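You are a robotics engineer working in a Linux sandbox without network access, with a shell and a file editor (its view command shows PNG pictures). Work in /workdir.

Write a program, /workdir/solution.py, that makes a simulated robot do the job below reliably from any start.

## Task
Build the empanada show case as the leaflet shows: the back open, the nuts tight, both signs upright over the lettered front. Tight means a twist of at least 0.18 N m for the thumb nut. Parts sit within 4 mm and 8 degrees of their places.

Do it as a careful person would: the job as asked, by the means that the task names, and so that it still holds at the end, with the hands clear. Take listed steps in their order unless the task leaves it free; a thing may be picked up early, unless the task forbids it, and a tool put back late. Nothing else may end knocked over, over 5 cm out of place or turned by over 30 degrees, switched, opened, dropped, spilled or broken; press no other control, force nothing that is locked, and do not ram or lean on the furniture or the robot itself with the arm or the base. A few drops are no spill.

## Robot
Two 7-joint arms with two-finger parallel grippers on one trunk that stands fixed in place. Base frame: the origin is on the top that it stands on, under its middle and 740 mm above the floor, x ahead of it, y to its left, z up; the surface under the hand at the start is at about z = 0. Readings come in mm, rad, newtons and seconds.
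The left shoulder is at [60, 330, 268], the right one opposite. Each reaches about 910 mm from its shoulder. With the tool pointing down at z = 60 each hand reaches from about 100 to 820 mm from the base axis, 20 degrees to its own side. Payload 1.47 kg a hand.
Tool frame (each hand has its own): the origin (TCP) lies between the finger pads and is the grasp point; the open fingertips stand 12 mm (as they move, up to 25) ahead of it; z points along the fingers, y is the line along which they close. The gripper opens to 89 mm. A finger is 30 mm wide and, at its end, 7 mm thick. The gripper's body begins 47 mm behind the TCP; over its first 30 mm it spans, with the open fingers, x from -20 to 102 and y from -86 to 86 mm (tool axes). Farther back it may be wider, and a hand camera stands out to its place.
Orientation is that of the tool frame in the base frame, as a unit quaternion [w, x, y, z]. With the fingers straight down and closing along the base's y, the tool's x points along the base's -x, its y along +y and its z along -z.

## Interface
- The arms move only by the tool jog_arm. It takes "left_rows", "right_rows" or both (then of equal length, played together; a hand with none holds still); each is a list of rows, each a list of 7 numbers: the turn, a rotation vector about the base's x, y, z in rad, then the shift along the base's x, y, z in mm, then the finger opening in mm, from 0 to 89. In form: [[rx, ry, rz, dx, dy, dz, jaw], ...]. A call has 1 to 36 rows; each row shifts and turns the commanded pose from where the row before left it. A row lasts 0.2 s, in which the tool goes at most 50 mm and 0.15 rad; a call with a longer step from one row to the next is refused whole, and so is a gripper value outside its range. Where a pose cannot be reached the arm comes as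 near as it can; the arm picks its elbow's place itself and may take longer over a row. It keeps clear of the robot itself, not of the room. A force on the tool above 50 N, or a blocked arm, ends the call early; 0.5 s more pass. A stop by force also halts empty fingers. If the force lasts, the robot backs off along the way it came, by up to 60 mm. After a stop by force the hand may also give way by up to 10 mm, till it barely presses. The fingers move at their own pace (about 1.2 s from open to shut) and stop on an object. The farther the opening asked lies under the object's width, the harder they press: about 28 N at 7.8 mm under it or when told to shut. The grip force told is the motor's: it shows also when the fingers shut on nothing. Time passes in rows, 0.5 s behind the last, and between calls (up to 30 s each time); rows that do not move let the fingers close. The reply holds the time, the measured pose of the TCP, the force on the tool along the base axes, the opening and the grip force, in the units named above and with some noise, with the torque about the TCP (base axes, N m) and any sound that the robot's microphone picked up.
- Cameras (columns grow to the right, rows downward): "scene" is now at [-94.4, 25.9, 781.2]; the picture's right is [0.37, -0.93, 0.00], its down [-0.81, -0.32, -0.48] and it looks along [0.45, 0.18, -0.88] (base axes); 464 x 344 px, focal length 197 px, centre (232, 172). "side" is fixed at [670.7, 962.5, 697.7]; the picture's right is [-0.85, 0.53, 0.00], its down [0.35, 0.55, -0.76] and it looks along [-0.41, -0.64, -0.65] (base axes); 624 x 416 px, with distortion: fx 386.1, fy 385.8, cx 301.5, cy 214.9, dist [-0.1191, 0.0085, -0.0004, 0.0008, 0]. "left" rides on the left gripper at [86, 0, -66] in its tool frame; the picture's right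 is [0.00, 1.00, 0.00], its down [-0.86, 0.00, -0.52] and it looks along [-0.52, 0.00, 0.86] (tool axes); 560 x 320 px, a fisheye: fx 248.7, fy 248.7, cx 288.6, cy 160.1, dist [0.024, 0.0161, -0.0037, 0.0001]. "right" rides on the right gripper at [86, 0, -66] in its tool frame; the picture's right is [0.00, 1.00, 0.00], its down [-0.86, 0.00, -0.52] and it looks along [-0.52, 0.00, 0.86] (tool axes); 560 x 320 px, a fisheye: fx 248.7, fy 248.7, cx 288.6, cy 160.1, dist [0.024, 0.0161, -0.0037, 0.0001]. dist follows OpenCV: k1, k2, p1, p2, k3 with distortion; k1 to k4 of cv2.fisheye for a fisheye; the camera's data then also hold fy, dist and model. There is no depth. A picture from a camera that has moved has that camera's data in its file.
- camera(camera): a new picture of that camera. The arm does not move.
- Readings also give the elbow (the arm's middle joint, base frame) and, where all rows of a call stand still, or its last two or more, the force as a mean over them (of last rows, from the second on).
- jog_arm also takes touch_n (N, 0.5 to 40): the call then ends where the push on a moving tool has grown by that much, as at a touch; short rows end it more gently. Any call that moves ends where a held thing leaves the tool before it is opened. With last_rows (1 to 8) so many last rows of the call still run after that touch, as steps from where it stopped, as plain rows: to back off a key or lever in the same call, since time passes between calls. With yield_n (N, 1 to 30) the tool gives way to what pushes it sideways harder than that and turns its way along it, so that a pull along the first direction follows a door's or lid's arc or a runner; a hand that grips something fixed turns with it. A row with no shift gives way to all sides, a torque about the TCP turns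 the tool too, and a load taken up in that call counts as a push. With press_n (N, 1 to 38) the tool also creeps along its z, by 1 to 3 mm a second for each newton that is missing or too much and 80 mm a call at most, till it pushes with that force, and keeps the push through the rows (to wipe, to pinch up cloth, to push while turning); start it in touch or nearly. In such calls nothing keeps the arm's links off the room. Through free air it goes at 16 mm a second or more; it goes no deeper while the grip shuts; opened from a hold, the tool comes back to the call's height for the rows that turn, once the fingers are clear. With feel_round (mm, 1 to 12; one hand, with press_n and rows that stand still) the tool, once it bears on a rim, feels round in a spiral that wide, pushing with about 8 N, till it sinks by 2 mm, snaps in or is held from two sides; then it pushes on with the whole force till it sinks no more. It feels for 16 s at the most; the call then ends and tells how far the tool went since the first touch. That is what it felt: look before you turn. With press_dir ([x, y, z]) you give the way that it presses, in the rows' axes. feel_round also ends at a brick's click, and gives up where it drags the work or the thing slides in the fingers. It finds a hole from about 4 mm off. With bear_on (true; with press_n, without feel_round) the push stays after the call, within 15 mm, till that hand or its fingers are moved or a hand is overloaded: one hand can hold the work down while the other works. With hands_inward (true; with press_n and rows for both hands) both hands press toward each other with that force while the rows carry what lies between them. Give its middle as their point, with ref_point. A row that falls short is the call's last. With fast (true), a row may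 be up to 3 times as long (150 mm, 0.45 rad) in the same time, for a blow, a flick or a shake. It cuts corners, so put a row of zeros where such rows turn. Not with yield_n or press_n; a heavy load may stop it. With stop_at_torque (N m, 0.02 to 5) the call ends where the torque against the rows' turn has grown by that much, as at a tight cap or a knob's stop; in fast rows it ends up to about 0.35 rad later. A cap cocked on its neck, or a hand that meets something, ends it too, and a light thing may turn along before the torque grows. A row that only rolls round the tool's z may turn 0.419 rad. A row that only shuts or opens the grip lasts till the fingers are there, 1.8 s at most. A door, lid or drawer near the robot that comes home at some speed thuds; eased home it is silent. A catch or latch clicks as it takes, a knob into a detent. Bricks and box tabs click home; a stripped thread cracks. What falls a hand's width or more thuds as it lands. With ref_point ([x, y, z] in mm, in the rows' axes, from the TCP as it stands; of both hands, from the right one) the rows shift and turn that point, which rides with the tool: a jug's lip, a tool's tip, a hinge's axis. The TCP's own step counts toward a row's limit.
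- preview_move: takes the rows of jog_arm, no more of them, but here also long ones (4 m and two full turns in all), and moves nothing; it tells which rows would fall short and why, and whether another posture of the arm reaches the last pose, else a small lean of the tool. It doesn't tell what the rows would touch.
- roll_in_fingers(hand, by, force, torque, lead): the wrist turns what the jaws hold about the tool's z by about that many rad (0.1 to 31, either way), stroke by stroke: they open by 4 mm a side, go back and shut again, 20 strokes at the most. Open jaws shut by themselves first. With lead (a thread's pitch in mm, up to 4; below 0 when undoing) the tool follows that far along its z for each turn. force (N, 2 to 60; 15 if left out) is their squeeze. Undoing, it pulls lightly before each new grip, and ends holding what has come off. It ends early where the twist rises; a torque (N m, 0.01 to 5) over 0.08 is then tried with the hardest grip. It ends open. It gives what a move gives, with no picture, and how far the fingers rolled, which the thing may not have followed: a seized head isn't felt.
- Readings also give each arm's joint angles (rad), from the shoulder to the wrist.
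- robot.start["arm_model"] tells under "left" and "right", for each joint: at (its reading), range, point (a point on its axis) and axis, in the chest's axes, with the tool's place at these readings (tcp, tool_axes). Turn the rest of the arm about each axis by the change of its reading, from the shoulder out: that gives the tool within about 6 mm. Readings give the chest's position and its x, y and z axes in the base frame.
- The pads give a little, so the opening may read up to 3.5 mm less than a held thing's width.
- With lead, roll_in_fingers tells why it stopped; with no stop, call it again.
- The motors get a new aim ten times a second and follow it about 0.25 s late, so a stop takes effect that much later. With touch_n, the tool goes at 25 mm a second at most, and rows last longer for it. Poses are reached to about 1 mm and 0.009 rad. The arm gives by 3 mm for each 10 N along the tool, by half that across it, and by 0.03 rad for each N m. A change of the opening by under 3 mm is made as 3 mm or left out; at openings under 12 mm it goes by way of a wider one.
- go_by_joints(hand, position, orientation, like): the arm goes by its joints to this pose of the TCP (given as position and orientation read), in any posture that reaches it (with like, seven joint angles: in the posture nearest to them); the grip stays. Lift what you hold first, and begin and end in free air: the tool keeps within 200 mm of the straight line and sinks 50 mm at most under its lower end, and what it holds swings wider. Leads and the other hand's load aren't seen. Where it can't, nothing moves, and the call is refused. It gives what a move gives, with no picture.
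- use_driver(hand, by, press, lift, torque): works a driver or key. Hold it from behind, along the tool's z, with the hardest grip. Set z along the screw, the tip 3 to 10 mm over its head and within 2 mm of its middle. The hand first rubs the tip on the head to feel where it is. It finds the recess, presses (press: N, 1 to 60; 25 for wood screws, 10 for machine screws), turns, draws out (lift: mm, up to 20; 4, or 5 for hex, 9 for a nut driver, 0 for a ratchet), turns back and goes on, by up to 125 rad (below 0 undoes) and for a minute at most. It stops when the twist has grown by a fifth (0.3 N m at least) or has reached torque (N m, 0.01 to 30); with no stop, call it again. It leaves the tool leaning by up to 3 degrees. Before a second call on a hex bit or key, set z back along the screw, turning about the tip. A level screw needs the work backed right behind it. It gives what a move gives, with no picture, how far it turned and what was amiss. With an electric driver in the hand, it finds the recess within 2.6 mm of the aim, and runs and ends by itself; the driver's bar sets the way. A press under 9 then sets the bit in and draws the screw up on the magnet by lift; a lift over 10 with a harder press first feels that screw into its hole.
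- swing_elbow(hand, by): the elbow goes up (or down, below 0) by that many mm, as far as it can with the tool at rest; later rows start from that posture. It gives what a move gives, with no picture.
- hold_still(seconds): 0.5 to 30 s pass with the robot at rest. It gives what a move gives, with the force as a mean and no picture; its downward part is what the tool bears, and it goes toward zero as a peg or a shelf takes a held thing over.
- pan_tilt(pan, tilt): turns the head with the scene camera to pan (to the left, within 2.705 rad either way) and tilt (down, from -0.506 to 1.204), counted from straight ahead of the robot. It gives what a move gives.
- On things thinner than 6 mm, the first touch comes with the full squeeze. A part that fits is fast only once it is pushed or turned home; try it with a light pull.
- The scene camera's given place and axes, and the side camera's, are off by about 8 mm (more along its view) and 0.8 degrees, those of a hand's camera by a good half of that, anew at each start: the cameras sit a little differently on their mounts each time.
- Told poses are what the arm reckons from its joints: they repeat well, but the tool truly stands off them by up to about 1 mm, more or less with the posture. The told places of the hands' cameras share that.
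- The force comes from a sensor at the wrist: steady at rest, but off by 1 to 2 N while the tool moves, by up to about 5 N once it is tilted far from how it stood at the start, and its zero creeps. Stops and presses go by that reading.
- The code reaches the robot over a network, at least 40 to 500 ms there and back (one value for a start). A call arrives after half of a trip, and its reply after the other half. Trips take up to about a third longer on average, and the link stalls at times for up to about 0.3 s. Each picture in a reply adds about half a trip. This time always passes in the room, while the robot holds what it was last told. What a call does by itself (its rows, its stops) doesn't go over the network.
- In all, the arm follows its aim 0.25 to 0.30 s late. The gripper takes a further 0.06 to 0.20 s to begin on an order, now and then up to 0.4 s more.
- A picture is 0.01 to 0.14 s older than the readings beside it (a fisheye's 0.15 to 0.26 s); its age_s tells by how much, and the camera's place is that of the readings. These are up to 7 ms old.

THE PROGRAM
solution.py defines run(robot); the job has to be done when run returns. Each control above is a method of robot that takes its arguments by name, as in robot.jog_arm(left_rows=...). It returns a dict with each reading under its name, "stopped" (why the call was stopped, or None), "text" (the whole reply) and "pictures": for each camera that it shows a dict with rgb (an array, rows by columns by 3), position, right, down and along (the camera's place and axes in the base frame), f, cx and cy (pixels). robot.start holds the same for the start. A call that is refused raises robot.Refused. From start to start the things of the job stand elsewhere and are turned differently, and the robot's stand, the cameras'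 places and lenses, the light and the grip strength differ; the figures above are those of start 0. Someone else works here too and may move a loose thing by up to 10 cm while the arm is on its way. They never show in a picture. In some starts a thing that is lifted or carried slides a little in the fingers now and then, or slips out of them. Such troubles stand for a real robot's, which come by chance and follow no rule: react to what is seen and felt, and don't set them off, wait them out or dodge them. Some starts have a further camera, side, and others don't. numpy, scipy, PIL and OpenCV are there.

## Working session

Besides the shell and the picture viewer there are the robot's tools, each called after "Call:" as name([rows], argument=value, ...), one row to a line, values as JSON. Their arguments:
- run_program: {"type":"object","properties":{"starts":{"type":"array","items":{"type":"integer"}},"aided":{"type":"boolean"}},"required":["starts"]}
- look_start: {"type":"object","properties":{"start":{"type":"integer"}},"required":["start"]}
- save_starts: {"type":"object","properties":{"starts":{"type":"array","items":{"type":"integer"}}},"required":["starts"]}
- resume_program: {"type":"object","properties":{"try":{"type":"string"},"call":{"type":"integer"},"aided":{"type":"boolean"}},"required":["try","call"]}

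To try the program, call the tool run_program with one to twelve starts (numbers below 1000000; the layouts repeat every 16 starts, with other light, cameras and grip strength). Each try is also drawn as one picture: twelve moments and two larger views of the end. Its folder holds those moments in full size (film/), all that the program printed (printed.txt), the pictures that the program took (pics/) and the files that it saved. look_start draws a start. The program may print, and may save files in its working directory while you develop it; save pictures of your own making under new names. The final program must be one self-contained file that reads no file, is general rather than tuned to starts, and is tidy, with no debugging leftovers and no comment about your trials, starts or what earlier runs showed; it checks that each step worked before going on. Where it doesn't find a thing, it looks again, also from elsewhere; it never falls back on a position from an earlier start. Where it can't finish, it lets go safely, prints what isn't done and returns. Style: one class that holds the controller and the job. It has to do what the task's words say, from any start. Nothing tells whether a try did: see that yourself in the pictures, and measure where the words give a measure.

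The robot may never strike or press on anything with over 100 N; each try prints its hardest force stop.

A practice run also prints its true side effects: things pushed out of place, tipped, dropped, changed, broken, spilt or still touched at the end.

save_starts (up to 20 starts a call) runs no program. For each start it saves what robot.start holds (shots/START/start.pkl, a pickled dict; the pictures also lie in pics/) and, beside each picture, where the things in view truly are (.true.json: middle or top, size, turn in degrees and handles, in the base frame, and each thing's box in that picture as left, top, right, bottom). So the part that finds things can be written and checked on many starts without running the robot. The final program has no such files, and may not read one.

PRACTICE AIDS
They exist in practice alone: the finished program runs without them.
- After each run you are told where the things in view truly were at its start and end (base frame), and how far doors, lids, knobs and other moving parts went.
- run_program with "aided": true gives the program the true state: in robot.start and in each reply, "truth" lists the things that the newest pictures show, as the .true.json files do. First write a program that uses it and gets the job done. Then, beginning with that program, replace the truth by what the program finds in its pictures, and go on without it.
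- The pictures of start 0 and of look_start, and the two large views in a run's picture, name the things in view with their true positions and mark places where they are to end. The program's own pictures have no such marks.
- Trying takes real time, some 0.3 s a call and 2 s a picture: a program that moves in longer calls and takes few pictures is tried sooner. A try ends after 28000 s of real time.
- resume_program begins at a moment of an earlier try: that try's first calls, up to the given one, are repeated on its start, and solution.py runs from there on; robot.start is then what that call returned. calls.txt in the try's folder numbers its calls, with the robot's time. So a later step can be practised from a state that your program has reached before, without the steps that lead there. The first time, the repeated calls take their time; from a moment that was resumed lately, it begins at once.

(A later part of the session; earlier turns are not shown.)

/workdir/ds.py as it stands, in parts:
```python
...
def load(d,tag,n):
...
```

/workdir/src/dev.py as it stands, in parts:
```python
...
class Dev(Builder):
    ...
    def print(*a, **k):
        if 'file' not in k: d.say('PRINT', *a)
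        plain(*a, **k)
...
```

```bash
cd /workdir && sed -n '575,625p' runs/035_start113/log.txt | ./lg | cut -c1-260; echo ......; sed -n '240,268p' runs/035_start119/log.txt | ./lg | cut -c1-260
```

```text
 866.8 fit#188 roof v81 q0.98 [448.7 516.9] d [0. 0.4 0. ] vs truth [0.7 0.9 0. ] 0.3 z0 tilt 0/0
 867.9 1 [452.1 513.8 74.5] tw31 w 46.0 F [0.3 -0.5 0.1] T [0.09,0.05,0.01]
 870.1 8 t5 [452. 514.3 37.8] tw31 w 46.0 F [0.3 -0.5 0.2] T [0.09,0.04,0.02]
 871.6 1 [451.9 514.3 37.6] tw31 w 20.0 F [0.2 -0.5 0.3] T [0.29,-0.05,0.02]
 873.2 5 [451.7 514.2 64.2] tw31 w 20.0 F [0.2 -0.6 -2.1] T [0.11,0.0,0.01]
 875.2 7 [451.5 514.1 315.2] tw31 w 20.0 F [0.4 -0.5 -2.7] T [0.09,0.04,0.01]
 878.1 11 [411.8 193.4 315.6] case[0.9 3.9] tw113 w 20.0 F [0.4 -0.3 -2. ] T [0.08,0.04,0.02]
 878.1 chose [411.9 193.9 184. ] slant 0 twist 113 room 30 berth 235 strain 0
 879.4 truth in hand [-1.5 -0.1 0.7] tilt 0
 879.4 fit#189 roof v82 q0.56 [408. 193.3] d [0.1 2.2 -0.3] HELD
 879.4 fit#190 roof v82 q0.27 [408. 194.6] d [-1.2 -1.3 0.2] HELD
 879.4 fit#191 roof v82 q0.27 [408. 194.6] d [-1.2 10.7 0.2] HELD
 881.0 3 [412.5 193.8 221.5] case[0.5 4.6] tw113 w 20.0 F [0.3 -0.4 -1.7] T [0.07,0.03,0.01]
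 882.1 truth in hand [-1.4 0.5 -1.5] tilt 0
 882.1 fit#192 roof v83 q0.71 [407.5 192.6] d [1.8 3.9 -0.1] HELD
 882.1 fit#193 roof v83 q0.24 [407.4 195.4] d [-0.9 0.4 0.5] HELD
 882.1 fit#194 roof v83 q0.12 [407.4 194.5] d [0. -8.4 -0.1] HELD
 883.2 1 [411.8 195.3 220.7] case[-1. 4.] tw113 w 20.0 F [0.3 -0.6 -2. ] T [0.1,0.03,0.02]
 885.7 9 t3 [411.7 195.6 195.6] case[-1.3 3.9] tw113 w 20.0 F [0.3 -0.4 -2. ] T [0.07,0.03,0.02]
 888.1 8 t6 [412.4 195.7 184.4] case[-1.4 4.6] tw113 w 20.0 F [0.6 -0.4 -2.1] T [0.07,0.06,0.01] stop 8: TOUCH
 889.4 2 t6 [412.3 195.8 184.4] case[-1.5 4.5] tw113 w 20.0 F [0.5 -0.6 -2.1] T [0.1,0.05,0.02] stop 2: TOUCH
 890.8 1 [412.3 195.6 184.5] case[-1.3 4.5] tw113 w 45.6 F [0.4 -0.5 0. ] T [0.09,0.06,0.02]
 891.9 2 [411.7 195.2 214.8] case[-0.9 3.9] tw113 w 45.6 F [0.4 -0.7 0. ] T [0.13,0.06,0.01]
 893.1 3 [411.8 194.7 314.6] case[-0.4 3.9] tw113 w 45.6 F [0.5 -0.5 -0.1] T [0.11,0.08,0.01]
 894.2 fit#195 base v84 q0.92 [409.6 195.1] d [-0.9 1.8 -0. ] vs truth [2.6 1.1 -84. ] 0.2 z0 tilt 0/0
 894.2 fit#196 roof v84 q0.97 [409.6 195.5] d [-0.4 -0. -0.1] vs truth [0.6 1.5 0. ] 0.1 z147 tilt 0/0
 894.2 ===== nut [102. -62.]
 894.2 take nut [261.6 153.7 0. ] slant 0 
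 915.7 go_b [261.3 153.9 315.7] tw131 w 45.6 F [0.5 -0.5 0.5] T [0.09,0.09,0.02]
 915.7 chose [261.6 153.7 28.5] slant 0 twist 131 room 10 berth 122 strain 0
 916.9 fit#197 nut v85 q1.00 [261.4 153.8] d [-0.1 0.1] vs truth [-37.6 216.8 -0.5] 0.0 z0 tilt 0/0
 919.1 7 [262.2 153.4 111.4] tw131 w 45.6 F [0.5 -0.7 0.7] T [0.11,0.07,0.01] stop 7: the force on the tool passed its limit at 50 N (the readings are from after the stop)
 919.1 PRINT nut: the hand met something
 920.0 1 [262.3 153.2 111.5] tw131 w 45.6 F [-0.1 -0.4 0.8] T [0.07,0.01,0.03]
 921.8 6 [263.8 152. 314.7] tw131 w 45.6 F [0.3 -0.4 0.3] T [0.08,0.03,0.03]
 921.8 survey nut v86
 926.0 go_b [400.3 560.7 370.5] tw-34 w 45.6 F [0.4 -0.6 0.3] T [0.12,0.06,0.04]
 929.6 go_b [300.2 400.3 370.7] tw-106 w 45.6 F [0.4 -0.6 0.5] T [0.13,0.07,-0.01]
 934.2 go_b [399.9 300.3 370. ] case[-105.5 -5.7] tw5 w 45.6 F [0.4 -0.3 0.4] T [0.06,0.07,0.03]
 938.7 go_b [300.2 199.9 370.6] case[-8.9 -109.1] tw118 w 45.6 F [0.5 -0.4 0.2] T [0.06,0.07,0.05]
 942.3 go_b [220.4 -19.4 370.4] tw155 w 45.6 F [0.6 -0.6 0.4] T [0.09,0.07,0.04]
 947.0 go_b [299.2 -170. 370.3] tw65 w 45.6 F [0.5 -0.5 0.4] T [0.09,0.08,0.03]
 950.5 go_b [379.8 -1. 370.1] tw46 w 45.6 F [0.6 -0.6 0.5] T [0.12,0.1,0.04]
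 951.6 fit#198 base v92 q0.86 [409.6 194.7] d [0.4 0. -0.1] vs truth [2.6 0.7 -84. ] 0.0 z0 tilt 0/0
......
 454.6 stock roof[472. 535.] nut[314. 387.] nut[176. 357.] nut[271. -32.] nut[229. 308.] long pane short pane short pane post post post post yellow sign black sign
 454.6 take nut [229.3 307.7 0. ] slant 0 
 484.9 go_b [159.6 186. 314.7] tw115 w 45.6 F [-0.1 0.4 0. ] T [-0.04,-0.01,-0.03]
 484.9 chose [223.6 297.8 28.8] slant 54 twist 71 room 16 berth 19 strain 0
 486.3 fit#144 nut v55 q0.94 [228.5 305.8] d [-0.9 -1.9] vs truth [53.5 -52.2 -0.5] 0.0 z0 tilt 0/0
 488.9 8 [212.5 278.8 42.6] tw79 w 45.6 F [0. 0.8 0.5] T [-0.12,0.03,-0.03]
 490.0 fit#145 nut v56 q0.91 [228.6 305.8] d [0.1 0. ] vs truth [53.6 -52.2 -0.5] 0.0 z0 tilt 0/0
 490.0 fit#146 nut v56 q0.63 [229.1 306.7] d [0.7 0.9] vs truth [54.1 -51.3 -0.5] 0.0 z0 tilt 0/180
 491.2 1 [212.6 278.4 42.8] tw79 w 45.6 F [0.2 0.6 0.2] T [-0.07,0.03,0.0]
 492.9 5 t5 [222.3 295.8 28.4] tw72 w 45.6 F [0.2 0.3 0.2] T [-0.04,0.02,0.02]
 494.5 1 [222.2 295.7 28.5] tw72 w 25.6 F [-0.1 0.5 0.3] T [-0.05,0.02,0.0]
 495.9 4 [213.4 279.2 41.3] tw78 w 25.6 F [0.3 0.9 -0.2] T [-0.1,0.04,-0.01]
 498.3 8 [148.5 167.9 314.8] tw122 w 25.6 F [0.3 0.4 -0.3] T [-0.05,0.03,0.01]
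 498.3 stand nut 
 520.4 32 [251. -88.9 315.1] tw-100 w 25.6 F [0.3 1. -0.4] T [-0.1,0.03,0.11]
 520.4 chose [251.4 -88.2 28.4] slant 54 twist -100 room 9 berth 148 strain 0
 523.2 7 [248.1 -90.8 131.8] tw-100 w 25.6 F [0.2 0.5 0.2] T [-0.04,-0.05,0.06] the left forearm leant on something,up to 44 N hardest press of base,trunk or arm so far: 38 N stop 7: the arm was blocked (forearm on something outside)
 523.2 PRINT nut: the hand met something
 525.1 6 [370.7 -59. 315.5] tw-114 w 25.6 F [0. 0.8 0.3] T [-0.06,-0.07,0.1] the left forearm leant on something,up to 12 N hardest press of base,trunk or arm so far: 38 N
 525.1 stand nut 
 542.4 15 [326.6 -50.3 314.1] tw-20 w 25.6 F [0. 0.4 -0.2] T [0.0,0.01,-0.02] hardest press of base,trunk or arm so far: 38 N
 542.4 chose [327. -50.2 28.4] slant 54 twist -20 room 2 berth 164 strain 0
 544.9 7 [326.8 -50.3 74. ] tw-20 w 25.6 F [0.1 1.1 0.5] T [0.0,0.04,-0.05] hardest press of base,trunk or arm so far: 38 N
 548.2 17 t2 [326.7 -50.7 29.7] tw-20 w 25.6 F [-0.1 1. 0.8] T [-0.02,0.02,-0.03] hardest press of base,trunk or arm so far: 38 N stop 13: TOUCH
 549.7 1 [326.8 -50.7 29.6] tw-20 w 45.6 F [0.1 1. 0.8] T [0.0,0.02,-0.04] hardest press of base,trunk or arm so far: 38 N
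 550.8 2 [320.1 -26.7 46.9] tw-21 w 45.6 F [0.3 0.9 0.5] T [-0.02,0.04,-0.07] hardest press of base,trunk or arm so far: 38 N
 553.2 8 [286.6 98.5 314.7] tw-29 w 45.6 F [0. 0.9 0.7] T [0.0,0.02,-0.03] hardest press of base,trunk or arm so far: 38 N
```

```bash
cd /workdir && sed -n '255,260p' runs/035_start119/log.txt | cut -c1-200; ls runs/035_start119 | head -20; grep -n " 52[0-5]\." runs/035_start119/calls.txt | cut -c1-300; grep -h -o "j3 [-0-9.]*" runs/035_start*/log.txt | awk '{b=int($2*2+100)-100; h[b]++} END{for(k in h) print k/2, h[k]}' | sort -n
```

```text
 498.3  stand nut 
 520.4    jog_ 32  [251.  -88.9 315.1]  tw-100 j3 -1.14 w 25.6 F [ 0.3  1.  -0.4] T [-0.1, 0.03, 0.11]
 520.4  chose [251.4 -88.2  28.4] slant 54 twist -100 room 9 berth 148 strain 0
 523.2    jog_ 7  [248.1 -90.8 131.8]  tw-100 j3 -1.53 w 25.6 F [0.2 0.5 0.2] T [-0.04, -0.05, 0.06] the left forearm leant on something, up to 44 N hardest press of base, trunk or arm so far: 38 N st
 523.2 PRINT nut: the hand met something
 525.1    jog_ 6  [370.7 -59.  315.5]  tw-114 j3 -1.30 w 25.6 F [0.  0.8 0.3] T [-0.06, -0.07, 0.1] the left forearm leant on something, up to 12 N hardest press of base, trunk or arm so far: 38 N
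calls.txt
film
film.png
log.pkl
log.txt
pics
printed.txt
solution.py
states.pkl
v000.png
v001.png
v002.png
v003.png
v004.png
v005.png
v006.png
v007.png
v008.png
v009.png
v010.png
243:243 520.4 s jog_arm
244:244 520.6 s preview_move
245:245 523.2 s jog_arm
246:246 525.1 s jog_arm
-2.5 8
-2 22
-1.5 22
-1 359
-0.5 2617
0 2997
0.5 561
1 51
1.5 4
```

```bash
cd /workdir && sed -n '165,300p' runs/035_start117/log.txt | ./lg | grep -v "go_b.*3[27][0-9]\.[0-9 ]*\]" | cut -c1-230
```

```text
 273.3 go_b [223. 192. 314.8] tw-50 w 46.4 F [-0.8 0. -0.1] T [0.01,-0.11,-0.06]
 273.3 chose [222.9 251.4 30.8] slant 22 twist -64 room 22 berth 49 strain 1
 274.6 fit#81 nut v28 q0.94 [223.3 257.4] d [0.5 -0.6] vs truth [29.3 -100.6 -0.5] 0.0 z0 tilt 0/0
 276.8 7 [222.6 242.2 53.1] tw-62 w 46.4 F [-0.7 -0.2 0. ] T [0.02,-0.09,-0.04]
 277.9 fit#82 nut v29 q0.02 [225.5 250.9] d [2.2 -6.4] vs truth [31.5 -107.1 -0.5] 0.0 z0 tilt 0/0
 277.9 fit#83 nut v29 q0.02 [221.6 256.8] d [-1.7 -0.6] vs truth [27.6 -101.2 -0.5] 0.0 z0 tilt 0/180
 277.9 PRINT nut: the nut is not where it was
 278.9 1 [222.8 242.1 53.2] tw-62 w 46.4 F [-0.6 -0.2 -0.2] T [0.03,-0.08,-0.03]
 280.9 7 [223.5 181.4 315.1] tw-48 w 46.4 F [-0.6 0. -0.2] T [0.01,-0.08,-0.03]
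 280.9 survey nut v30
 283.7 go_b [399.6 560.8 369.8] tw-34 w 46.4 F [0. -0.5 0.1] T [0.07,0.02,0.02]
 287.4 go_b [299.9 400. 369.5] tw-106 w 46.4 F [0.5 0.1 0.4] T [0.01,0.07,-0.01]
 291.9 go_b [399.7 300.3 369.7] case[-95.8 -18.6] tw5 w 46.4 F [0. -0.5 -0.1] T [0.07,0.0,0.01]
 299.9 go_b [221. -19.9 369.8] tw155 w 46.4 F [-0.5 0. -0.2] T [0.01,-0.07,-0.02]
 308.2 fit#84 base v36 q0.83 [412.8 203.4] d [0.3 -0.1 -0. ] vs truth [-0.2 -0.6 -84. ] -0.2 z0 tilt 0/0
 308.2 stock roof[449. 522.] nut[255. 163.] nut[194. 357.] nut[360. -32.] nut[179. 232.] long pane short pane short pane post post post post yellow sign black sign
 308.2 take nut [179.2 232.2 0. ] slant 0 
 338.0 go_b [245.3 232.5 314.7] tw28 w 46.4 F [0.1 0.5 0.2] T [-0.07,0.01,0.01]
 338.0 chose [185.7 232.2 30.8] slant 22 twist 38 room 20 berth 50 strain 0
 339.2 fit#105 nut v37 q0.88 [179.4 232.2] d [0.3 -0. ] vs truth [-14.6 -125.8 -0.5] 0.0 z0 tilt 0/0
 341.4 7 [195.3 232.1 53.4] tw36 w 46.4 F [-0.1 0.6 0.4] T [-0.09,-0.03,0.03]
 342.5 fit#106 nut v38 q0.98 [178.4 232. ] d [-1. -0.2] vs truth [-15.6 -126. -0.5] 0.0 z0 tilt 0/0
 342.5 fit#107 nut v38 q0.42 [172.3 232.1] d [-7.1 -0.1] vs truth [-21.7 -125.9 -0.5] 0.0 z0 tilt 0/180
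 343.5 1 [194.1 231.9 53.7] tw36 w 46.4 F [-0.2 0.5 0.2] T [-0.08,-0.04,0.03]
 345.1 5 t5 [185. 232.1 31.1] tw38 w 46.4 F [-0.1 0.5 0.3] T [-0.08,-0.04,0.02]
 347.1 1 [185.1 232.2 31.1] tw38 w 25.9 F [-0.1 0.7 0.5] T [-0.09,-0.02,0.02]
 348.5 4 [194.2 231.6 51.2] tw36 w 25.9 F [-0.3 0.5 -0.3] T [-0.08,-0.05,0.01]
 350.6 7 [253.6 232.7 315.2] tw27 w 25.6 F [0.1 0.7 0.1] T [-0.1,-0.02,0.03]
 350.6 stand nut 
 368.3 12 [306.1 -85.5 314.4] tw104 w 25.6 F [0.2 0.2 -0.1] T [-0.01,0.01,-0.01]
 368.3 chose [304.6 -86.6 30.8] slant 22 twist 105 room 21 berth 182 strain 0
 370.2 6 [305.2 -85.9 75.6] tw104 w 25.2 F [0.3 0.3 0.3] T [-0.02,0.0,0.0]
 373.6 17 t2 [306.3 -86.1 30.7] tw104 w 25.2 F [0.2 0.4 0.7] T [-0.03,0.0,0.0] stop 14: TOUCH
 375.8 1 [305.4 -86.5 31. ] tw104 w 46.4 F [0.1 0.1 0.1] T [-0.01,0.02,-0.01]
 377.0 3 [313.1 -78.6 58.8] tw103 w 46.4 F [0.2 0.3 0.2] T [-0.03,0.01,0.0]
 379.2 7 [355.7 -35.9 315.8] tw96 w 46.4 F [0.1 0.4 0.1] T [-0.05,0.01,0.0]
 379.2 take nut [193.8 357.5 0. ] slant 0 
 400.9 go_b [257.9 374.8 315.1] tw2 w 46.4 F [0. 0.7 0.2] T [-0.09,-0.02,0.03]
 400.9 chose [200.1 359.2 30.8] slant 22 twist 3 room 20 berth 49 strain 0
 402.1 fit#108 nut v39 q0.98 [194. 358.] d [0.2 0.5] vs truth [0. -0. -0.5] 0.0 z0 tilt 0/0
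 404.5 7 [208.5 362. 53.4] tw3 w 46.4 F [-0.1 0.3 0.2] T [-0.04,-0.02,0.0]
 405.6 fit#109 nut v40 q0.98 [192.8 357.3] d [-1.3 -0.7] vs truth [-1.2 -0.7 -0.5] 0.0 z0 tilt 0/0
 405.6 fit#110 nut v40 q0.43 [186.8 355.6] d [-7.2 -2.4] vs truth [-7.2 -2.4 -0.5] 0.0 z0 tilt 0/180
 406.6 1 [207.7 362. 53.4] tw3 w 46.4 F [0. 0.3 0.4] T [-0.05,-0.02,0.01]
 408.3 5 t5 [199. 358.8 30.7] tw3 w 46.4 F [-0.1 0.4 0.3] T [-0.06,-0.02,0.02]
 410.2 1 [198.9 358.8 30.7] tw3 w 25.6 F [-0.2 0.6 0.4] T [-0.09,-0.03,0.03]
 411.7 4 [206.4 360.7 51.3] tw3 w 25.6 F [0.1 0.3 -0.3] T [-0.05,0.0,0.01]
 413.2 7 [243.4 370.8 220. ] tw3 w 16.9 F [0. 0.5 -0.3] T [-0.06,0.01,0.01] heard: thud stop 5: the held thing left the tool
 413.2 PRINT nut: the nut left the fingers
 414.6 1 [243.5 370.8 220.2] tw3 w 46.1 F [-0.2 0.4 0.2] T [-0.05,-0.04,0.01]
 415.8 3 [279.8 381.3 314.9] tw2 w 46.1 F [0.1 0.6 0.5] T [-0.09,-0.02,0.03]
 415.8 survey nut v41
 417.5 go_b [400. 560. 369.6] tw-34 w 46.1 F [-0.2 -0.3 -0.6] T [0.04,-0.05,0.01]
 425.7 go_b [399.7 299.7 369.7] case[-95.4 -18.5] tw5 w 46.1 F [-0.4 -0.3 -0.2] T [0.04,-0.05,0.02]
 433.7 go_b [220.8 -19.6 369.7] tw155 w 46.1 F [-0.6 0. -0.2] T [-0.01,-0.09,-0.01]
 442.2 fit#111 base v47 q0.82 [412.9 203.4] d [-0. 0.1 0. ] vs truth [-0.1 -0.6 -84. ] -0.2 z0 tilt 0/0
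 442.2 seek nut [237.4 369. 190.1]
 453.7 1 [380.2 0.1 370.4] tw46 w 88.6 F [0.1 -0.3 -0.2] T [0.03,0.01,0.01]
 480.0 rummage#0 nut v48+8 26s [221.1 387.1 11.9]
 480.0 any#133 q0.76 [222. 389.9 13. ] vs truth [1. 2.9 -0. ] 0.0 z-4 tilt 90/90
 480.0 any#132 q0.76 [222. 389.9 12.9] vs truth [1. 2.9 -0.1] 0.0 z-4 tilt 90/90
 480.0 stock nut [255.1 163.2 6.5] z axis [0. 0. 1.] vs truth [-104.9 195.2 -0.5] 0.0 z0 tilt 0/0
 480.0 stock nut [359.8 -32.1 6.5] z axis [0. -0. 1.] vs truth [-0.2 -0.1 -0.5] 0.0 z0 tilt 0/0
 480.0 stock nut [302.1 -90.7 6.5] z axis [0. -0. 1.] vs truth [-57.9 -58.7 -0.5] 0.0 z0 tilt 0/0
 480.0 stock nut [222. 389.9 13. ] z axis [-0.5 -0.9 0. ] vs truth [1. 2.9 0. ] 0.0 z-4 tilt 90/90
 480.0 TILTED thumb nut [221.0,387.0,13.0] case [-172.5 -202. 13. ] 90 [-4.0,30.0]
 480.0 stock roof[449. 522.] nut[255. 163.] nut[360. -32.] nut[302. -91.] long pane short pane short pane post post post post yellow sign black sign nut*[225. 396.]
 480.0 take nut [225.1 395.6 13. ] slant 90 
 495.0 go_b [215.8 379.1 315.4] tw-135 w 88.6 F [-0.2 0.1 -0.2] T [-0.03,-0.02,0.01]
 495.0 prev 24 [215.8 379.1 315.4] tw-135 w 88.6 F [-0.2 0.1 -0.2] T [-0.03,-0.02,0.01] left hand would fall short: row 8 (row 8: joint 2,4 at its end (1 is at the shoulder); short by 24.0 mm and 0.0 rad; another posture of the ar
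 496.7 go_b [197.6 345.4 315.1] tw-124 w 88.6 F [-0.5 0. -0.3] T [0.0,-0.05,-0.02]
 496.7 prev 24 [197.6 345.4 315.1] tw-124 w 88.6 F [-0.5 0. -0.3] T [0.0,-0.05,-0.02] left hand would fall short: row 6,7,8 (row 6: joint 2,4 at its end (1 is at the shoulder); short by 19.0 mm and 0.0 rad; another posture of the 
 496.7 PRINT nut: the arm could not reach
 498.2 1 [197.6 345.4 314.9] tw-124 w 46.4 F [-0.4 -0.3 -0.2] T [0.04,-0.05,-0.02]
 498.2 take nut [225.1 395.6 13. ] slant 90 
 499.9 go_b [215.8 378.9 315. ] tw-136 w 46.4 F [-0.2 -0.2 -0.1] T [0.03,-0.01,-0.01]
 499.9 prev 24 [215.8 378.9 315. ] tw-136 w 46.4 F [-0.2 -0.2 -0.1] T [0.03,-0.01,-0.01] left hand would fall short: row 8 (row 8: joint 2,4 at its end (1 is at the shoulder); short by 24.0 mm and 0.0 rad; another posture of the a
 501.6 go_b [198. 345.4 314.6] tw-124 w 46.4 F [-0.5 -0.1 -0.2] T [0.02,-0.08,-0.02]
 501.6 prev 24 [198. 345.4 314.6] tw-124 w 46.4 F [-0.5 -0.1 -0.2] T [0.02,-0.08,-0.02] left hand would fall short: row 6,7,8 (row 6: joint 2,4 at its end (1 is at the shoulder); short by 19.0 mm and 0.0 rad; another posture of th
 501.6 PRINT nut: the arm could not reach
 502.5 1 [198. 345.5 314.8] tw-125 w 46.4 F [-0.8 -0.1 0. ] T [0.01,-0.11,-0.03]
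 502.5 take nut [225.1 395.6 13. ] slant 90 
 504.2 go_b [215.6 378.6 314.8] tw-135 w 46.4 F [-0.4 0. -0.1] T [-0.01,-0.06,0.01]
 504.2 prev 24 [215.6 378.6 314.8] tw-135 w 46.4 F [-0.4 0. -0.1] T [-0.01,-0.06,0.01] left hand would fall short: row 8 (row 8: joint 2,4 at its end (1 is at the shoulder); short by 24.0 mm and 0.0 rad; another posture of the arm
 505.9 go_b [197.8 344.7 314.8] tw-124 w 46.4 F [-0.6 0. -0.2] T [0.0,-0.07,-0.01]
 505.9 prev 24 [197.8 344.7 314.8] tw-124 w 46.4 F [-0.6 0. -0.2] T [0.0,-0.07,-0.01] left hand would fall short: row 6,7,8 (row 6: joint 2,4 at its end (1 is at the shoulder); short by 19.0 mm and 0.0 rad; another posture of the 
 505.9 PRINT nut: the arm could not reach
 506.8 1 [197.9 344.8 314.9] tw-124 w 46.4 F [-0.6 0. -0.3] T [0.0,-0.08,-0.01]
 506.8 take nut [225.1 395.6 13. ] slant 90 
 508.4 go_b [215.9 378.8 314.6] tw-135 w 46.4 F [-0.4 -0.1 0. ] T [0.0,-0.06,0.0]
 508.4 prev 24 [215.9 378.8 314.6] tw-135 w 46.4 F [-0.4 -0.1 0. ] T [0.0,-0.06,0.0] left hand would fall short: row 8 (row 8: joint 2,4 at its end (1 is at the shoulder); short by 24.0 mm and 0.0 rad; another posture of the arm r
 510.1 go_b [198.2 345.3 315.3] tw-124 w 46.4 F [-0.8 -0.2 0. ] T [0.02,-0.11,-0.01]
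 510.1 prev 24 [198.2 345.3 315.3] tw-124 w 46.4 F [-0.8 -0.2 0. ] T [0.02,-0.11,-0.01] left hand would fall short: row 6,7,8 (row 6: joint 2,4 at its end (1 is at the shoulder); short by 19.0 mm and 0.0 rad; another posture of th
 510.1 PRINT nut: the arm could not reach
 511.0 1 [198.1 345.3 315. ] tw-124 w 46.4 F [-0.8 -0.1 -0.2] T [0.0,-0.11,-0.02]
 511.0 ===== post [102. -62.]
 511.0 take post [221.3 -32.6 8. ] slant 0 ('post rack',90,0)
 515.3 go_b [221.1 -33. 315. ] tw-40 w 46.4 F [-0.2 0. 0. ] T [-0.01,-0.01,0.01]
 515.3 chose [221.3 -32.6 113. ] slant 0 twist -40 room 32 berth 83 strain 0
 516.5 fit#134 post v56 q0.98 [221.1 -33. ] d [-0.1 -0.5 0.1] vs truth [0.1 -0. 0. ] -0.4 z8 tilt 0/0
 518.1 4 [221.3 -33.1 167.9] tw-41 w 42.5 F [-0.6 -0.2 0.1] T [0.01,-0.1,0.0]
 519.2 fit#135 post v57 q0.91 [221.3 -32.4] d [0.2 0.7 0. ] vs truth [0.3 0.6 0. ] -0.4 z8 tilt 0/0
 520.2 1 [221. -32. 167.5] tw-41 w 42.5 F [-0.3 0. -0.1] T [-0.01,-0.04,0.0]
 523.3 12 t5 [221.2 -32.2 112.2] tw-41 w 42.5 F [-0.5 -0.2 0. ] T [0.03,-0.06,0.0]
 524.7 1 [221.3 -32.2 112.3] tw-41 w 24.1 F [-0.2 -0.1 0.3] T [0.0,-0.03,0.0]
```

```bash
cd /workdir && for s in 112 113 114 115 116 117 118 119 120 121 122 123; do awk -v s=$s '/=====/{st=$3" "$4" "$5" "$6} /chose/{ch=$0} /j3 /{for(i=1;i<=NF;i++) if($i=="j3"){j=$(i+1); if(j<-1.0||j>1.0) print s, st, $0}}' runs/035_start$s/log.txt | sed -E 's/ w .*//; s/  */ /g' ; done | head -90; grep -h "leant" runs/0[23]*/log.txt | cut -c1-200 | head
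```

```text
112 short pane [102. 0.] 1233.0 jog_ 7 {'touch_n': 4} [388.4 96.3 230.7] case[101.7 -1.5] tw31 j3 1.02
112 short pane [102. 0.] 1237.1 jog_ 16 {'touch_n': 7} [388.4 96.6 150.9] case[101.4 -1.5] tw31 j3 1.22
112 short pane [102. 0.] 1240.0 jog_ 10 {'touch_n': 6} [388.5 96.7 135.6] case[101.3 -1.4] tw31 j3 1.28
112 short pane [102. 0.] 1241.5 jog_ 1 [388.5 96.7 135.6] case[101.3 -1.4] tw31 j3 1.28
112 short pane [102. 0.] 1243.0 jog_ 3 [388.4 96.3 166.2] case[101.7 -1.5] tw31 j3 1.16
113 short pane [102. 0.] 791.3 jog_ 16 {'touch_n': 7} [409.7 92.3 147.9] case[102.2 -3. ] tw36 j3 1.01
113 short pane [102. 0.] 794.2 jog_ 11 {'touch_n': 6} [409.6 92.4 132.5] case[102.1 -3.1] tw36 j3 1.01
113 short pane [102. 0.] 795.6 jog_ 1 [409.5 92.4 132.4] case[102.1 -3.2] tw36 j3 1.01
114 tray [0. 0.] 259.3 jog_ 20 [328.5 26. 316.1] tw79 j3 1.06
114 tray [0. 0.] 262.0 jog_ 6 [328.7 25.7 76.9] tw79 j3 1.67
114 tray [0. 0.] 265.4 jog_ 17 {'touch_n': 2} [329.2 26.3 30.8] tw78 j3 1.86
114 tray [0. 0.] 267.0 jog_ 1 [329.2 26.3 30.8] tw78 j3 1.86
114 tray [0. 0.] 268.0 jog_ 2 [319.2 21.2 58.4] tw80 j3 1.75
114 tray [0. 0.] 270.2 jog_ 7 [267.5 -9.1 315.5] tw88 j3 1.09
114 post [-102. 62.] 576.7 jog_ 24 {'touch_n': 7} [442. 343.5 147.1] case[-101.6 62.5] tw4 j3 -1.26
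114 post [-102. 62.] 578.6 jog_ 10 {'touch_n': 6} [441.9 343.2 138.8] case[-101.3 62.4] tw4 j3 -1.29
114 post [-102. 62.] 580.8 jog_ 1 [441.6 343.3 140.7] case[-101.5 62.1] tw4 j3 -1.30
114 post [-102. 62.] 582.7 jog_ 7 {'touch_n': 6} [441.9 343.3 132. ] case[-101.4 62.4] tw4 j3 -1.33
114 post [-102. 62.] 584.0 jog_ 1 [441.6 343.8 131.9] case[-102. 62.2] tw4 j3 -1.33
114 post [-102. 62.] 585.2 jog_ 3 [442.1 343.7 162. ] case[-101.8 62.7] tw4 j3 -1.23
114 short pane [102. 0.] 770.3 jog_ 17 {'touch_n': 7} [401.1 134.1 147.3] case[101.9 0.1] tw36 j3 1.05
114 short pane [102. 0.] 773.1 jog_ 11 {'touch_n': 6} [401.9 133.9 131.9] case[102.2 0.8] tw36 j3 1.09
114 short pane [102. 0.] 774.5 jog_ 1 [400.8 133.9 132. ] case[102.1 -0.2] tw36 j3 1.09
114 short pane [102. 0.] 775.7 jog_ 3 [400.6 133.6 162.4] case[102.4 -0.5] tw36 j3 1.01
114 nut [-102. -62.] 1527.7 jog_ 29 [360.3 513. 314.5] tw-121 j3 -1.14
114 nut [-102. -62.] 1529.6 jog_ 6 [360.1 512.5 75.8] tw-121 j3 -1.67
114 nut [-102. -62.] 1532.9 jog_ 17 {'touch_n': 2} [359.9 512.7 31.7] tw-121 j3 -1.77
114 nut [-102. -62.] 1534.5 jog_ 1 [359.9 512.7 31.7] tw-121 j3 -1.77
114 nut [-102. -62.] 1535.5 jog_ 2 [359.9 538.1 46.3] tw-124 j3 -1.74
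114 nut [-102. -62.] 1537.7 jog_ 8 [359.7 679.7 315.3] tw-139 j3 -1.48
115 tray [0. 0.] 355.9 jog_ 32 [335.8 -82.8 315.2] tw-64 j3 -1.29
115 tray [0. 0.] 358.2 jog_ 6 [335.6 -82.4 76.8] tw-64 j3 -1.86
115 tray [0. 0.] 361.7 jog_ 17 {'touch_n': 2} [335.6 -82.2 30.9] tw-64 j3 -2.00
115 tray [0. 0.] 363.4 jog_ 1 [335.4 -82.1 30.9] tw-64 j3 -2.00
115 tray [0. 0.] 364.8 jog_ 3 [342.7 -68.9 57. ] tw-65 j3 -1.90
115 tray [0. 0.] 367.0 jog_ 7 [382.5 -0.3 315.3] tw-74 j3 -1.23
116 tray [0. 0.] 336.5 jog_ 20 [296.5 -79.8 315.4] tw-15 j3 -1.11
116 tray [0. 0.] 338.9 jog_ 7 [296.1 -80. 73.1] tw-15 j3 -1.86
116 tray [0. 0.] 342.4 jog_ 17 {'touch_n': 2} [296.8 -80.6 31.1] tw-15 j3 -1.97
116 tray [0. 0.] 343.8 jog_ 1 [296.8 -81.4 31.4] tw-15 j3 -1.97
116 tray [0. 0.] 345.1 jog_ 2 [290.1 -58. 48.5] tw-16 j3 -1.94
116 nut [102. -62.] 932.5 jog_ 19 [344.3 99.3 193.8] case[101.7 -62. ] tw165 j3 1.01
116 nut [102. -62.] 942.6 jog_ 19 [344.2 99.3 192.1] case[101.6 -62.1] tw165 j3 1.03
116 nut [102. -62.] 952.4 jog_ 19 [344.2 99.1 190.5] case[101.8 -62.1] tw165 j3 1.04
116 nut [102. -62.] 962.2 jog_ 19 [344.2 99.4 190.1] case[101.5 -62.1] tw165 j3 1.06
116 nut [102. -62.] 971.7 jog_ 19 [344.1 99.4 189.4] case[101.5 -62.1] tw165 j3 1.06
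116 nut [102. -62.] 981.4 jog_ 19 [344.5 99. 188.4] case[102. -61.8] tw165 j3 1.08
116 nut [102. -62.] 989.0 jog_ 13 [344.6 99.2 187.5] case[101.8 -61.7] tw165 j3 1.09
116 nut [102. -62.] 991.1 jog_ 25 {'stop_at_torque': 0.24} [344.6 99.2 187.4] case[101.8 -61.7] tw157 j3 1.07
116 nut [102. -62.] 994.1 jog_ 1 [344.6 99.2 187.4] case[101.8 -61.7] tw158 j3 1.07
117 nut [102. -62.] 937.9 jog_ 7 [225.2 395.5 56.3] tw39 j3 -1.15
117 nut [102. -62.] 940.2 jog_ 1 [225.2 395.3 56.2] tw40 j3 -1.14
117 nut [102. -62.] 942.1 jog_ 5 {'touch_n': 5} [225.2 395.5 31.6] tw40 j3 -1.40
117 nut [102. -62.] 943.5 jog_ 1 [225.2 395.5 31.7] tw40 j3 -1.40
117 nut [102. -62.] 944.9 jog_ 4 [225.2 395.8 53.8] tw40 j3 -1.25
117 nut [102. -62.] 1154.1 jog_ 33 [359.6 424.4 314.5] tw-107 j3 -1.30
117 nut [102. -62.] 1156.0 jog_ 6 [360. 423.5 75.9] tw-107 j3 -1.87
117 nut [102. -62.] 1159.4 jog_ 17 {'touch_n': 2} [360.4 424.2 31. ] tw-107 j3 -1.99
117 nut [102. -62.] 1160.8 jog_ 1 [360.2 424.2 30.9] tw-107 j3 -1.99
117 nut [102. -62.] 1162.8 jog_ 3 [359.8 450.1 45.4] tw-112 j3 -1.96
117 nut [102. -62.] 1165.1 jog_ 8 [359.1 589.7 315.6] tw-131 j3 -1.63
119 tray [0. 0.] 520.4 jog_ 32 [251. -88.9 315.1] tw-100 j3 -1.14
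119 tray [0. 0.] 523.2 jog_ 7 [248.1 -90.8 131.8] tw-100 j3 -1.53
119 tray [0. 0.] 525.1 jog_ 6 [370.7 -59. 315.5] tw-114 j3 -1.30
119 tray [0. 0.] 542.4 jog_ 15 [326.6 -50.3 314.1] tw-20 j3 -1.06
119 tray [0. 0.] 544.9 jog_ 7 [326.8 -50.3 74. ] tw-20 j3 -2.26
119 tray [0. 0.] 548.2 jog_ 17 {'touch_n': 2} [326.7 -50.7 29.7] tw-20 j3 -2.26
119 tray [0. 0.] 549.7 jog_ 1 [326.8 -50.7 29.6] tw-20 j3 -2.26
119 tray [0. 0.] 550.8 jog_ 2 [320.1 -26.7 46.9] tw-21 j3 -2.21
119 post [-102. -62.] 866.1 jog_ 5 [ 209.6 -100.8 146.4] tw-19 j3 -1.93
119 post [-102. -62.] 869.5 jog_ 17 {'touch_n': 2} [ 209.3 -100.8 101.5] tw-19 j3 -2.04
119 post [-102. -62.] 871.0 jog_ 1 [ 209.3 -100.8 101.5] tw-19 j3 -2.04
119 post [-102. -62.] 872.1 jog_ 2 [208.9 -76.2 119.6] tw-20 j3 -1.89
120 tray [0. 0.] 425.3 jog_ 32 [304.1 -84.4 314.5] tw-60 j3 -1.22
120 tray [0. 0.] 427.4 jog_ 6 [303.7 -84.2 75.9] tw-60 j3 -1.92
120 tray [0. 0.] 430.8 jog_ 17 {'touch_n': 2} [304.2 -85.4 31.6] tw-60 j3 -2.09
120 tray [0. 0.] 432.2 jog_ 1 [303.5 -84.7 31.6] tw-60 j3 -2.09
120 tray [0. 0.] 433.4 jog_ 3 [311. -73.1 58.4] tw-62 j3 -1.97
120 tray [0. 0.] 435.5 jog_ 7 [345.1 -12. 315.1] tw-70 j3 -1.14
120 short pane [102. 0.] 765.0 jog_ 17 {'touch_n': 7} [409.5 100.6 147.5] case[102.4 -1.3] tw31 j3 1.07
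120 short pane [102. 0.] 768.0 jog_ 11 {'touch_n': 6} [409.8 101. 132.1] case[102. -1.] tw31 j3 1.09
120 short pane [102. 0.] 769.4 jog_ 1 [409.8 101. 132.1] case[102. -1.] tw31 j3 1.09
120 short pane [102. 0.] 770.6 jog_ 3 [410. 100.8 162.2] case[102.2 -0.8] tw31 j3 1.04
121 short pane [102. 0.] 753.2 jog_ 1 [381.6 126.3 276.5] case[101.9 0.5] tw22 j3 1.03
121 short pane [102. 0.] 754.3 jog_ 2 [394.4 132.3 286.6] case[93.8 12.1] tw21 j3 1.07
121 short pane [102. 0.] 757.5 jog_ 13 {'touch_n': 2} [394.9 131.8 256.1] case[94.2 12.7] tw21 j3 1.12
121 short pane [102. 0.] 759.3 jog_ 4 [383.7 134.2 258.7] case[93.7 1.2] tw21 j3 1.09
121 short pane [102. 0.] 760.4 jog_ 2 [382.9 129.6 259.6] case[98.4 1.2] tw18 j3 1.10
121 short pane [102. 0.] 763.5 jog_ 19 {'touch_n': 2} [393.9 127.5 259.3] case[98.6 12.4] tw17 j3 1.13
121 short pane [102. 0.] 764.7 jog_ 1 [388.2 129. 258.8] case[98.1 6.5] tw17 j3 1.11
 265.6    jog_ 16 {'touch_n': 2} [229.  -82.9 111.9]  tw-67 j3 -1.69 w 23.9 F [ 0.2  0.3 -1.4] T [-0.02, 0.04, 0.0] the left forearm leant on something, up to 63 N hardest press of base, trunk or arm 
 266.8    hold  {'seconds': 0.5} [227.8 -83.2 113. ]  tw-67 j3 -1.69 w 23.9 F [ 0.1  0.4 -1.7] T [-0.07, 0.06, 0.01] the left forearm leant on something, up to 15 N hardest press of base, trunk or arm
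 268.6    jog_ 1  [227.1 -82.7 113.3]  tw-66 j3 -1.69 w 41.5 F [ 0.1  0.2 -0.4] T [-0.05, 0.05, -0.01] the left forearm leant on something, up to 8 N hardest press of base, trunk or arm so far: 53 N
 269.8    jog_ 2  [244.1 -65.  130.4]  tw-70 j3 -1.63 w 41.5 F [ 0.3  0.5 -0.5] T [-0.08, 0.07, 0.01] the left forearm leant on something, up to 5 N hardest press of base, trunk or arm so far: 53 N
 623.5    jog_ 8  [274.8 -32.8  62.6]  tw-82 j3 0.15 w 45.9 F [0.7 0.8 0.3] T [-0.03, 0.02, 0.02] the left wrist leant on something, up to 19 N stopped in row 8: the arm was blocked
 624.5    jog_ 1  [274.8 -32.4  62.8]  tw-82 j3 0.15 w 45.9 F [0.6 0.4 0.3] T [-0.02, 0.01, 0.0] the left wrist leant on something, up to 5 N
 627.0    jog_ 8  [384.7  55.7 316.4]  tw-101 j3 0.04 w 45.9 F [0.  0.4 0.1] T [-0.03, -0.01, 0.04] the left wrist leant on something, up to 5 N
 635.8    jog_ 8  [235.8 -97.5  40. ]  tw-73 j3 0.19 w 45.9 F [0.6 0.4 0.2] T [-0.01, 0.02, -0.01] the left forearm leant on something, up to 27 N stopped in row 8: the arm was blocked
 891.4    jog_ 8  [-44.4 479.  401.1]  tw-45 j3 -0.14 w 4.0 F [-0.8 -0.2 -1.4] T [-0.05, -0.01, -0.01] the left upper arm leant on something, up to 6 N
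 342.4    jog_ 17 {'touch_n': 2} [296.8 -80.6  31.1]  tw-15 j3 -1.97 w 25.3 F [-0.3 -0.1 -0.4] T [0.01, -0.03, 0.09] the left forearm leant on something, up to 37 N stopped in row 14: the arm was bloc
```

```bash
cd /workdir && grep -n "take nut\|=====.*nut" -A0 runs/035_start117/log.txt | tail -12; awk '/take nut \[225.1 395.6/{c++} c>=5' runs/035_start117/log.txt | head -60 | ./lg | cut -c1-200
```

```text
639:1118.6  take nut [364.6 555.4  13. ] slant 90 
--
658:1165.1  take nut [360. 412.   0.] slant 0 
--
709:1277.6 ===== nut [102.  62.]
710:1277.6  take nut [255.1 163.2   0. ] slant 0 
--
785:1459.0 ===== nut [-102.   62.]
786:1459.0  take nut [359.8 -32.1   0. ] slant 0 
--
871:1633.2 ===== nut [-102.  -62.]
872:1633.2  take nut [302.1 -90.7  -0. ] slant 0 
 922.6 take nut [225.1 395.6 13. ] slant 90 
 928.5 go_b [215.8 378.4 314.9] tw-135 w 45.7 F [0.1 -0.3 0. ] T [0.04,0.03,0.0]
 928.5 prev 24 [215.8 378.4 314.9] tw-135 w 45.7 F [0.1 -0.3 0. ] T [0.04,0.03,0.0] left hand would fall short: row 8 (row 8: joint 2,4 at its end (1 is at the shoulder); short by 24.0 mm and 0.0 rad;
 930.1 go_b [198.5 345.5 315.1] tw-124 w 45.7 F [-0.3 -0.5 0.2] T [0.07,-0.03,-0.01]
 930.1 prev 24 [198.5 345.5 315.1] tw-124 w 45.7 F [-0.3 -0.5 0.2] T [0.07,-0.03,-0.01] left hand would fall short: row 6,7,8 (row 6: joint 2,4 at its end (1 is at the shoulder); short by 19.0 mm and 
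 934.0 go_b [225.5 396.1 315.3] tw40 w 45.7 F [0.1 -0.3 0. ] T [0.04,0.01,-0.01]
 934.0 chose [225.3 396.1 31.2] slant 0 twist 40 room 12 berth 54 strain 63
 935.2 fit#193 nut v91 q0.83 [224.9 395.9] d [-0.2 0.3 -1.1] vs truth [0.7 3.2 0. ] 0.0 z-4 tilt 90/90
 937.9 7 [225.2 395.5 56.3] tw39 w 45.7 F [-0.1 0.1 0. ] T [0.0,-0.02,0.0]
 939.1 fit#194 nut v92 q0.65 [224.9 395.5] d [0. -0.5 0.6] vs truth [0.8 2.7 0. ] 0.0 z-4 tilt 90/90
 940.2 1 [225.2 395.3 56.2] tw40 w 45.7 F [0.1 -0.2 0. ] T [0.04,0.01,0.0]
 942.1 5 t5 [225.2 395.5 31.6] tw40 w 45.7 F [0.1 -0.3 0.2] T [0.03,0.02,0.01]
 943.5 1 [225.2 395.5 31.7] tw40 w 25.6 F [0.1 -0.4 0.5] T [0.01,0.03,0.01]
 944.9 4 [225.2 395.8 53.8] tw40 w 25.6 F [0. -0.1 0.1] T [0.01,0.02,0.0]
 947.0 7 [225.3 395.1 315.4] tw40 w 25.6 F [-0.1 -0.3 -0.2] T [0.04,-0.02,-0.02]
 947.0 stand nut 
 969.4 22 [334.9 -155.4 315.5] tw15 w 25.6 F [0. -0.1 -0.5] T [0.01,0.0,-0.01]
 969.4 chose [334.7 -155.1 31.2] slant 0 twist 16 room 41 berth 132 strain 0
 971.5 6 [335.2 -154.8 76.3] tw16 w 25.6 F [-0.3 -0.4 -0.4] T [0.04,-0.02,-0.01]
 974.8 17 t2 [335.4 -155.9 31.6] tw15 w 25.6 F [0. -0.5 0.5] T [0.05,-0.04,0.0] stop 14: TOUCH
 976.2 1 [335.3 -155.8 31.5] tw15 w 45.7 F [0. -0.2 0.4] T [0.02,0.0,0.0]
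 977.5 3 [334.7 -154.9 61.2] tw15 w 45.7 F [-0.2 -0.2 0. ] T [0.04,0.0,0.0]
 980.3 7 [335.1 -155.5 314.1] tw15 w 45.7 F [0.1 -0.1 0.2] T [0.01,0.02,0.0]
 980.3 take nut [334.6 -155. 13. ] slant 90 
 984.7 go_b [293.4 -114.7 314.3] tw-163 w 45.7 F [0.4 -0.8 0. ] T [0.12,0.05,0.02]
 984.7 chose [317.5 -137.9 31.5] slant 12 twist -164 room 17 berth 127 strain 24
 985.9 fit#195 nut v93 q0.82 [334.6 -156.5] d [0. -1.5 0.8] vs truth [2. -3. 0.] 0.0 z-4 tilt 90/90
 988.1 7 [314. -136.3 54.7] tw-163 w 45.7 F [0.3 -0.4 0.4] T [0.05,0.05,0.0]
 989.2 fit#196 nut v94 q0.85 [335.5 -156.7] d [0.8 -0.2 0.6] vs truth [2.8 -3.2 0. ] 0.0 z-4 tilt 90/90
 990.4 1 [314.9 -136.9 54.7] tw-162 w 45.7 F [0.2 -0.6 0.1] T [0.09,0.04,0.0]
 992.0 5 t5 [317.9 -140.2 30.7] tw-162 w 45.7 F [0.2 -0.4 0.1] T [0.07,0.04,0.0]
 993.5 1 [317.7 -140.1 30.4] tw-162 w 25.9 F [0.2 -0.4 0. ] T [0.08,0.04,0.0]
 994.9 4 [314.2 -137.1 52.4] tw-162 w 25.9 F [0.2 -0.4 -0.2] T [0.06,0.05,0.0]
 996.9 7 [290.1 -113.8 314.1] tw-161 w 25.6 F [0.3 -0.5 -0.4] T [0.07,0.05,0.01]
 996.9 stand nut 
1013.1 23 [360.5 513.5 314.1] tw-122 w 25.6 F [1.5 -0.6 -0.3] T [0.05,0.11,-0.21]
1013.1 chose [360. 513.2 31.6] slant 61 twist -121 room 17 berth 232 strain 0
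1015.5 6 [360.3 512.9 75.9] tw-121 w 25.6 F [1.7 -0.8 -0.2] T [0.08,0.12,-0.22]
1019.0 17 t2 [360.4 512.9 27.1] tw-121 w 25.6 F [1.2 -0.5 0.1] T [0.09,0.09,-0.17] stop 15: TOUCH
1020.4 1 [360.8 512.9 28. ] tw-121 w 46.4 F [1.1 -0.4 0.3] T [0.05,0.09,-0.15]
1021.6 2 [359.7 539.2 42.3] tw-125 w 46.4 F [1.2 -0.4 0. ] T [0.03,0.09,-0.16]
1023.9 8 [359.4 679. 316.8] tw-139 w 46.4 F [1.4 -0.5 0.4] T [0.07,0.11,-0.19]
1023.9 take nut [360. 500.8 0. ] slant 0 
1042.9 go_b [359.8 499.8 314.7] tw-135 w 46.4 F [0.4 0.2 0.1] T [-0.02,0.07,0.0]
1042.9 chose [360. 500.7 28.5] slant 0 twist -135 room 21 berth 189 strain 0
1044.1 fit#197 nut v95 q0.97 [360.1 500.5] d [0.1 -0.3] vs truth [-0.9 -1.5 -0.5] 0.0 z0 tilt 180/0
1046.3 7 [360. 500.3 53.5] tw-135 w 46.4 F [0.3 0.1 0.3] T [-0.03,0.04,-0.01]
1047.4 fit#198 nut v96 q0.63 [359.7 498.9] d [-0.5 -1.6] vs truth [-1.3 -3.1 -0.5] 0.0 z0 tilt 180/0
1047.4 fit#199 nut v96 q0.93 [360.7 502.2] d [0.6 1.8] vs truth [-0.3 0.3 -0.5] 0.0 z0 tilt 180/180
1047.4 take nut [360.7 502.2 13. ] slant 0 
1067.5 7 [359. 499.9 314.9] tw-135 w 46.4 F [0. -0.5 0. ] T [0.07,0.02,0.0]
1070.4 go_b [360.6 653.4 315. ] tw-137 w 46.4 F [1.1 -0.4 0.1] T [0.04,0.09,-0.14]
1070.4 chose [360.7 515.5 26.7] slant 60 twist -122 room 17 berth 234 strain 0
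1071.6 fit#200 nut v97 q0.74 [360.1 502.9] d [-0.6 0.6] vs truth [-0.9 0.9 -0.5] 0.0 z0 tilt 180/180
1074.8 8 [359.7 537.2 38.9] tw-125 w 46.4 F [1.4 -0.6 0.2] T [0.06,0.12,-0.19]
1075.9 fit#201 nut v98 q0.76 [360. 503.1] d [-0.1 0.3] vs truth [-1. 1.2 -0.5] 0.0 z0 tilt 180/180
1075.9 fit#202 nut v98 q0.70 [360. 504.3] d [-0.2 1.4] vs truth [-1. 2.3 -0.5] 0.0 z0 tilt 180/0
1077.0 1 [359.6 538.1 39.9] tw-125 w 46.4 F [1.3 -0.7 0.2] T [0.07,0.11,-0.17]
1078.6 5 t5 [359.9 516.7 26.7] tw-122 w 46.4 F [1.2 -0.7 0.2] T [0.07,0.09,-0.15]
1080.6 1 [359.9 516.8 26.8] tw-122 w 25.2 F [1.3 -0.5 0.4] T [0.06,0.09,-0.15]
```

```bash
cd /workdir && grep -n -B12 -A3 "leant" runs/035_start116/log.txt | ./lg | cut -c1-250 | head -24; grep -l "leant" runs/0*/log.txt; grep -c "" /dev/null; python3 - <<'EOF'
import pickle,numpy as np
S=pickle.load(open('/workdir/shots/0/start.pkl','rb'))
m=S['arm_model']['left']
for k in m: print(k, np.round(m[k],2).tolist())
EOF
```

```text
170- 305.9 8 [219.9 287.6 42.2] tw75 w 46.4 F [0. 0.4 1.1] T [-0.16,0.08,-0.05]
171- 307.1 fit#82 nut v29 q0.91 [236.2 313.4] d [0.5 -1. ] vs truth [-0.8 -0.6 -0.5] 0.0 z0 tilt 0/0
172- 307.1 fit#83 nut v29 q0.59 [236.7 314.3] d [1. -0.2] vs truth [-0.3 0.3 -0.5] 0.0 z0 tilt 0/180
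173- 308.4 1 [220.8 286.1 42.2] tw75 w 46.4 F [0.2 0.4 1. ] T [-0.15,0.09,-0.03]
174- 310.1 5 t5 [230.3 304.5 28.1] tw69 w 46.4 F [0.1 0.3 0.9] T [-0.13,0.07,-0.04]
175- 312.4 1 [230.2 304.2 28.2] tw69 w 25.3 F [-0.1 0.4 1.2] T [-0.15,0.07,-0.04]
176- 313.9 4 [221.6 287.9 40.9] tw75 w 25.3 F [0. 0.5 0.6] T [-0.16,0.07,-0.05]
177- 316.2 8 [157.1 176. 314.9] tw118 w 25.3 F [0.2 0.5 0.8] T [-0.16,0.08,-0.04]
178- 316.2 stand nut 
179- 336.5 20 [296.5 -79.8 315.4] tw-15 w 25.3 F [-0.3 -0.1 -0.4] T [0.01,-0.02,0.08]
180- 336.5 chose [297. -80. 28.6] slant 54 twist -15 room 10 berth 134 strain 0
181- 338.9 7 [296.1 -80. 73.1] tw-15 w 25.3 F [-0.1 0.3 -0.2] T [0.0,0.0,0.07]
182: 342.4 17 t2 [296.8 -80.6 31.1] tw-15 w 25.3 F [-0.3 -0.1 -0.4] T [0.01,-0.03,0.09] the left forearm leant on something,up to 37 N stop 14: the arm was blocked
183: 343.8 1 [296.8 -81.4 31.4] tw-15 w 46.4 F [-0.5 -0.1 0.1] T [0.01,-0.04,0.11] the left forearm leant on something,up to 15 N
184: 345.1 2 [290.1 -58. 48.5] tw-16 w 46.4 F [-0.4 -0.1 0. ] T [0.02,-0.02,0.09] the left forearm leant on something,up to 5 N
185- 347.4 8 [256.2 66.4 314.3] tw-22 w 46.4 F [-0.1 -0.3 0.5] T [0.08,0.01,0.07]
186- 347.4 take nut [144.4 207.8 0. ] slant 0 
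187- 370.5 go_b [188. 164.5 315.2] tw7 w 46.4 F [-0.2 0. 0.3] T [-0.02,-0.02,-0.03]
runs/029_start55/log.txt
runs/033_start87/log.txt
runs/033_start91/log.txt
runs/035_start116/log.txt
runs/035_start119/log.txt
0
at [-0.69, -0.41, 0.06, 2.07, 0.02, 1.49, 2.5]
range [[-3.05, 3.05], [-2.02, 2.06], [-3.05, 3.05], [-0.05, 3.16], [-3.05, 3.05], [-1.66, 3.11], [-3.05, 3.05]]
point [[60.0, 330.0, 0.0], [60.0, 330.0, 0.0], [-30.3, 255.8, 268.7], [8.7, 284.0, 289.6], [289.4, 489.5, 337.7], [289.4, 489.5, 337.7], [350.5, 534.7, 240.7]]
axis [[0.0, 0.0, -1.0], [-0.63, 0.77, 0.0], [0.31, 0.25, -0.92], [-0.59, 0.8, 0.02], [-0.8, -0.59, 0.08], [-0.59, 0.8, -0.0], [0.0, 0.0, 1.0]]Traceback (most recent call last):
  File "<stdin>", line 4, in <module>
    return _wrapfunc(a, 'round', decimals=decimals, out=out)
    return _wrapit(obj, method, *args, **kwds)
    result = getattr(arr, method)(*args, **kwds)
numpy._core._exceptions._UFuncOutputCastingError: Cannot cast ufunc 'multiply' output from dtype('float64') to dtype('bool') with casting rule 'same_kind'
```

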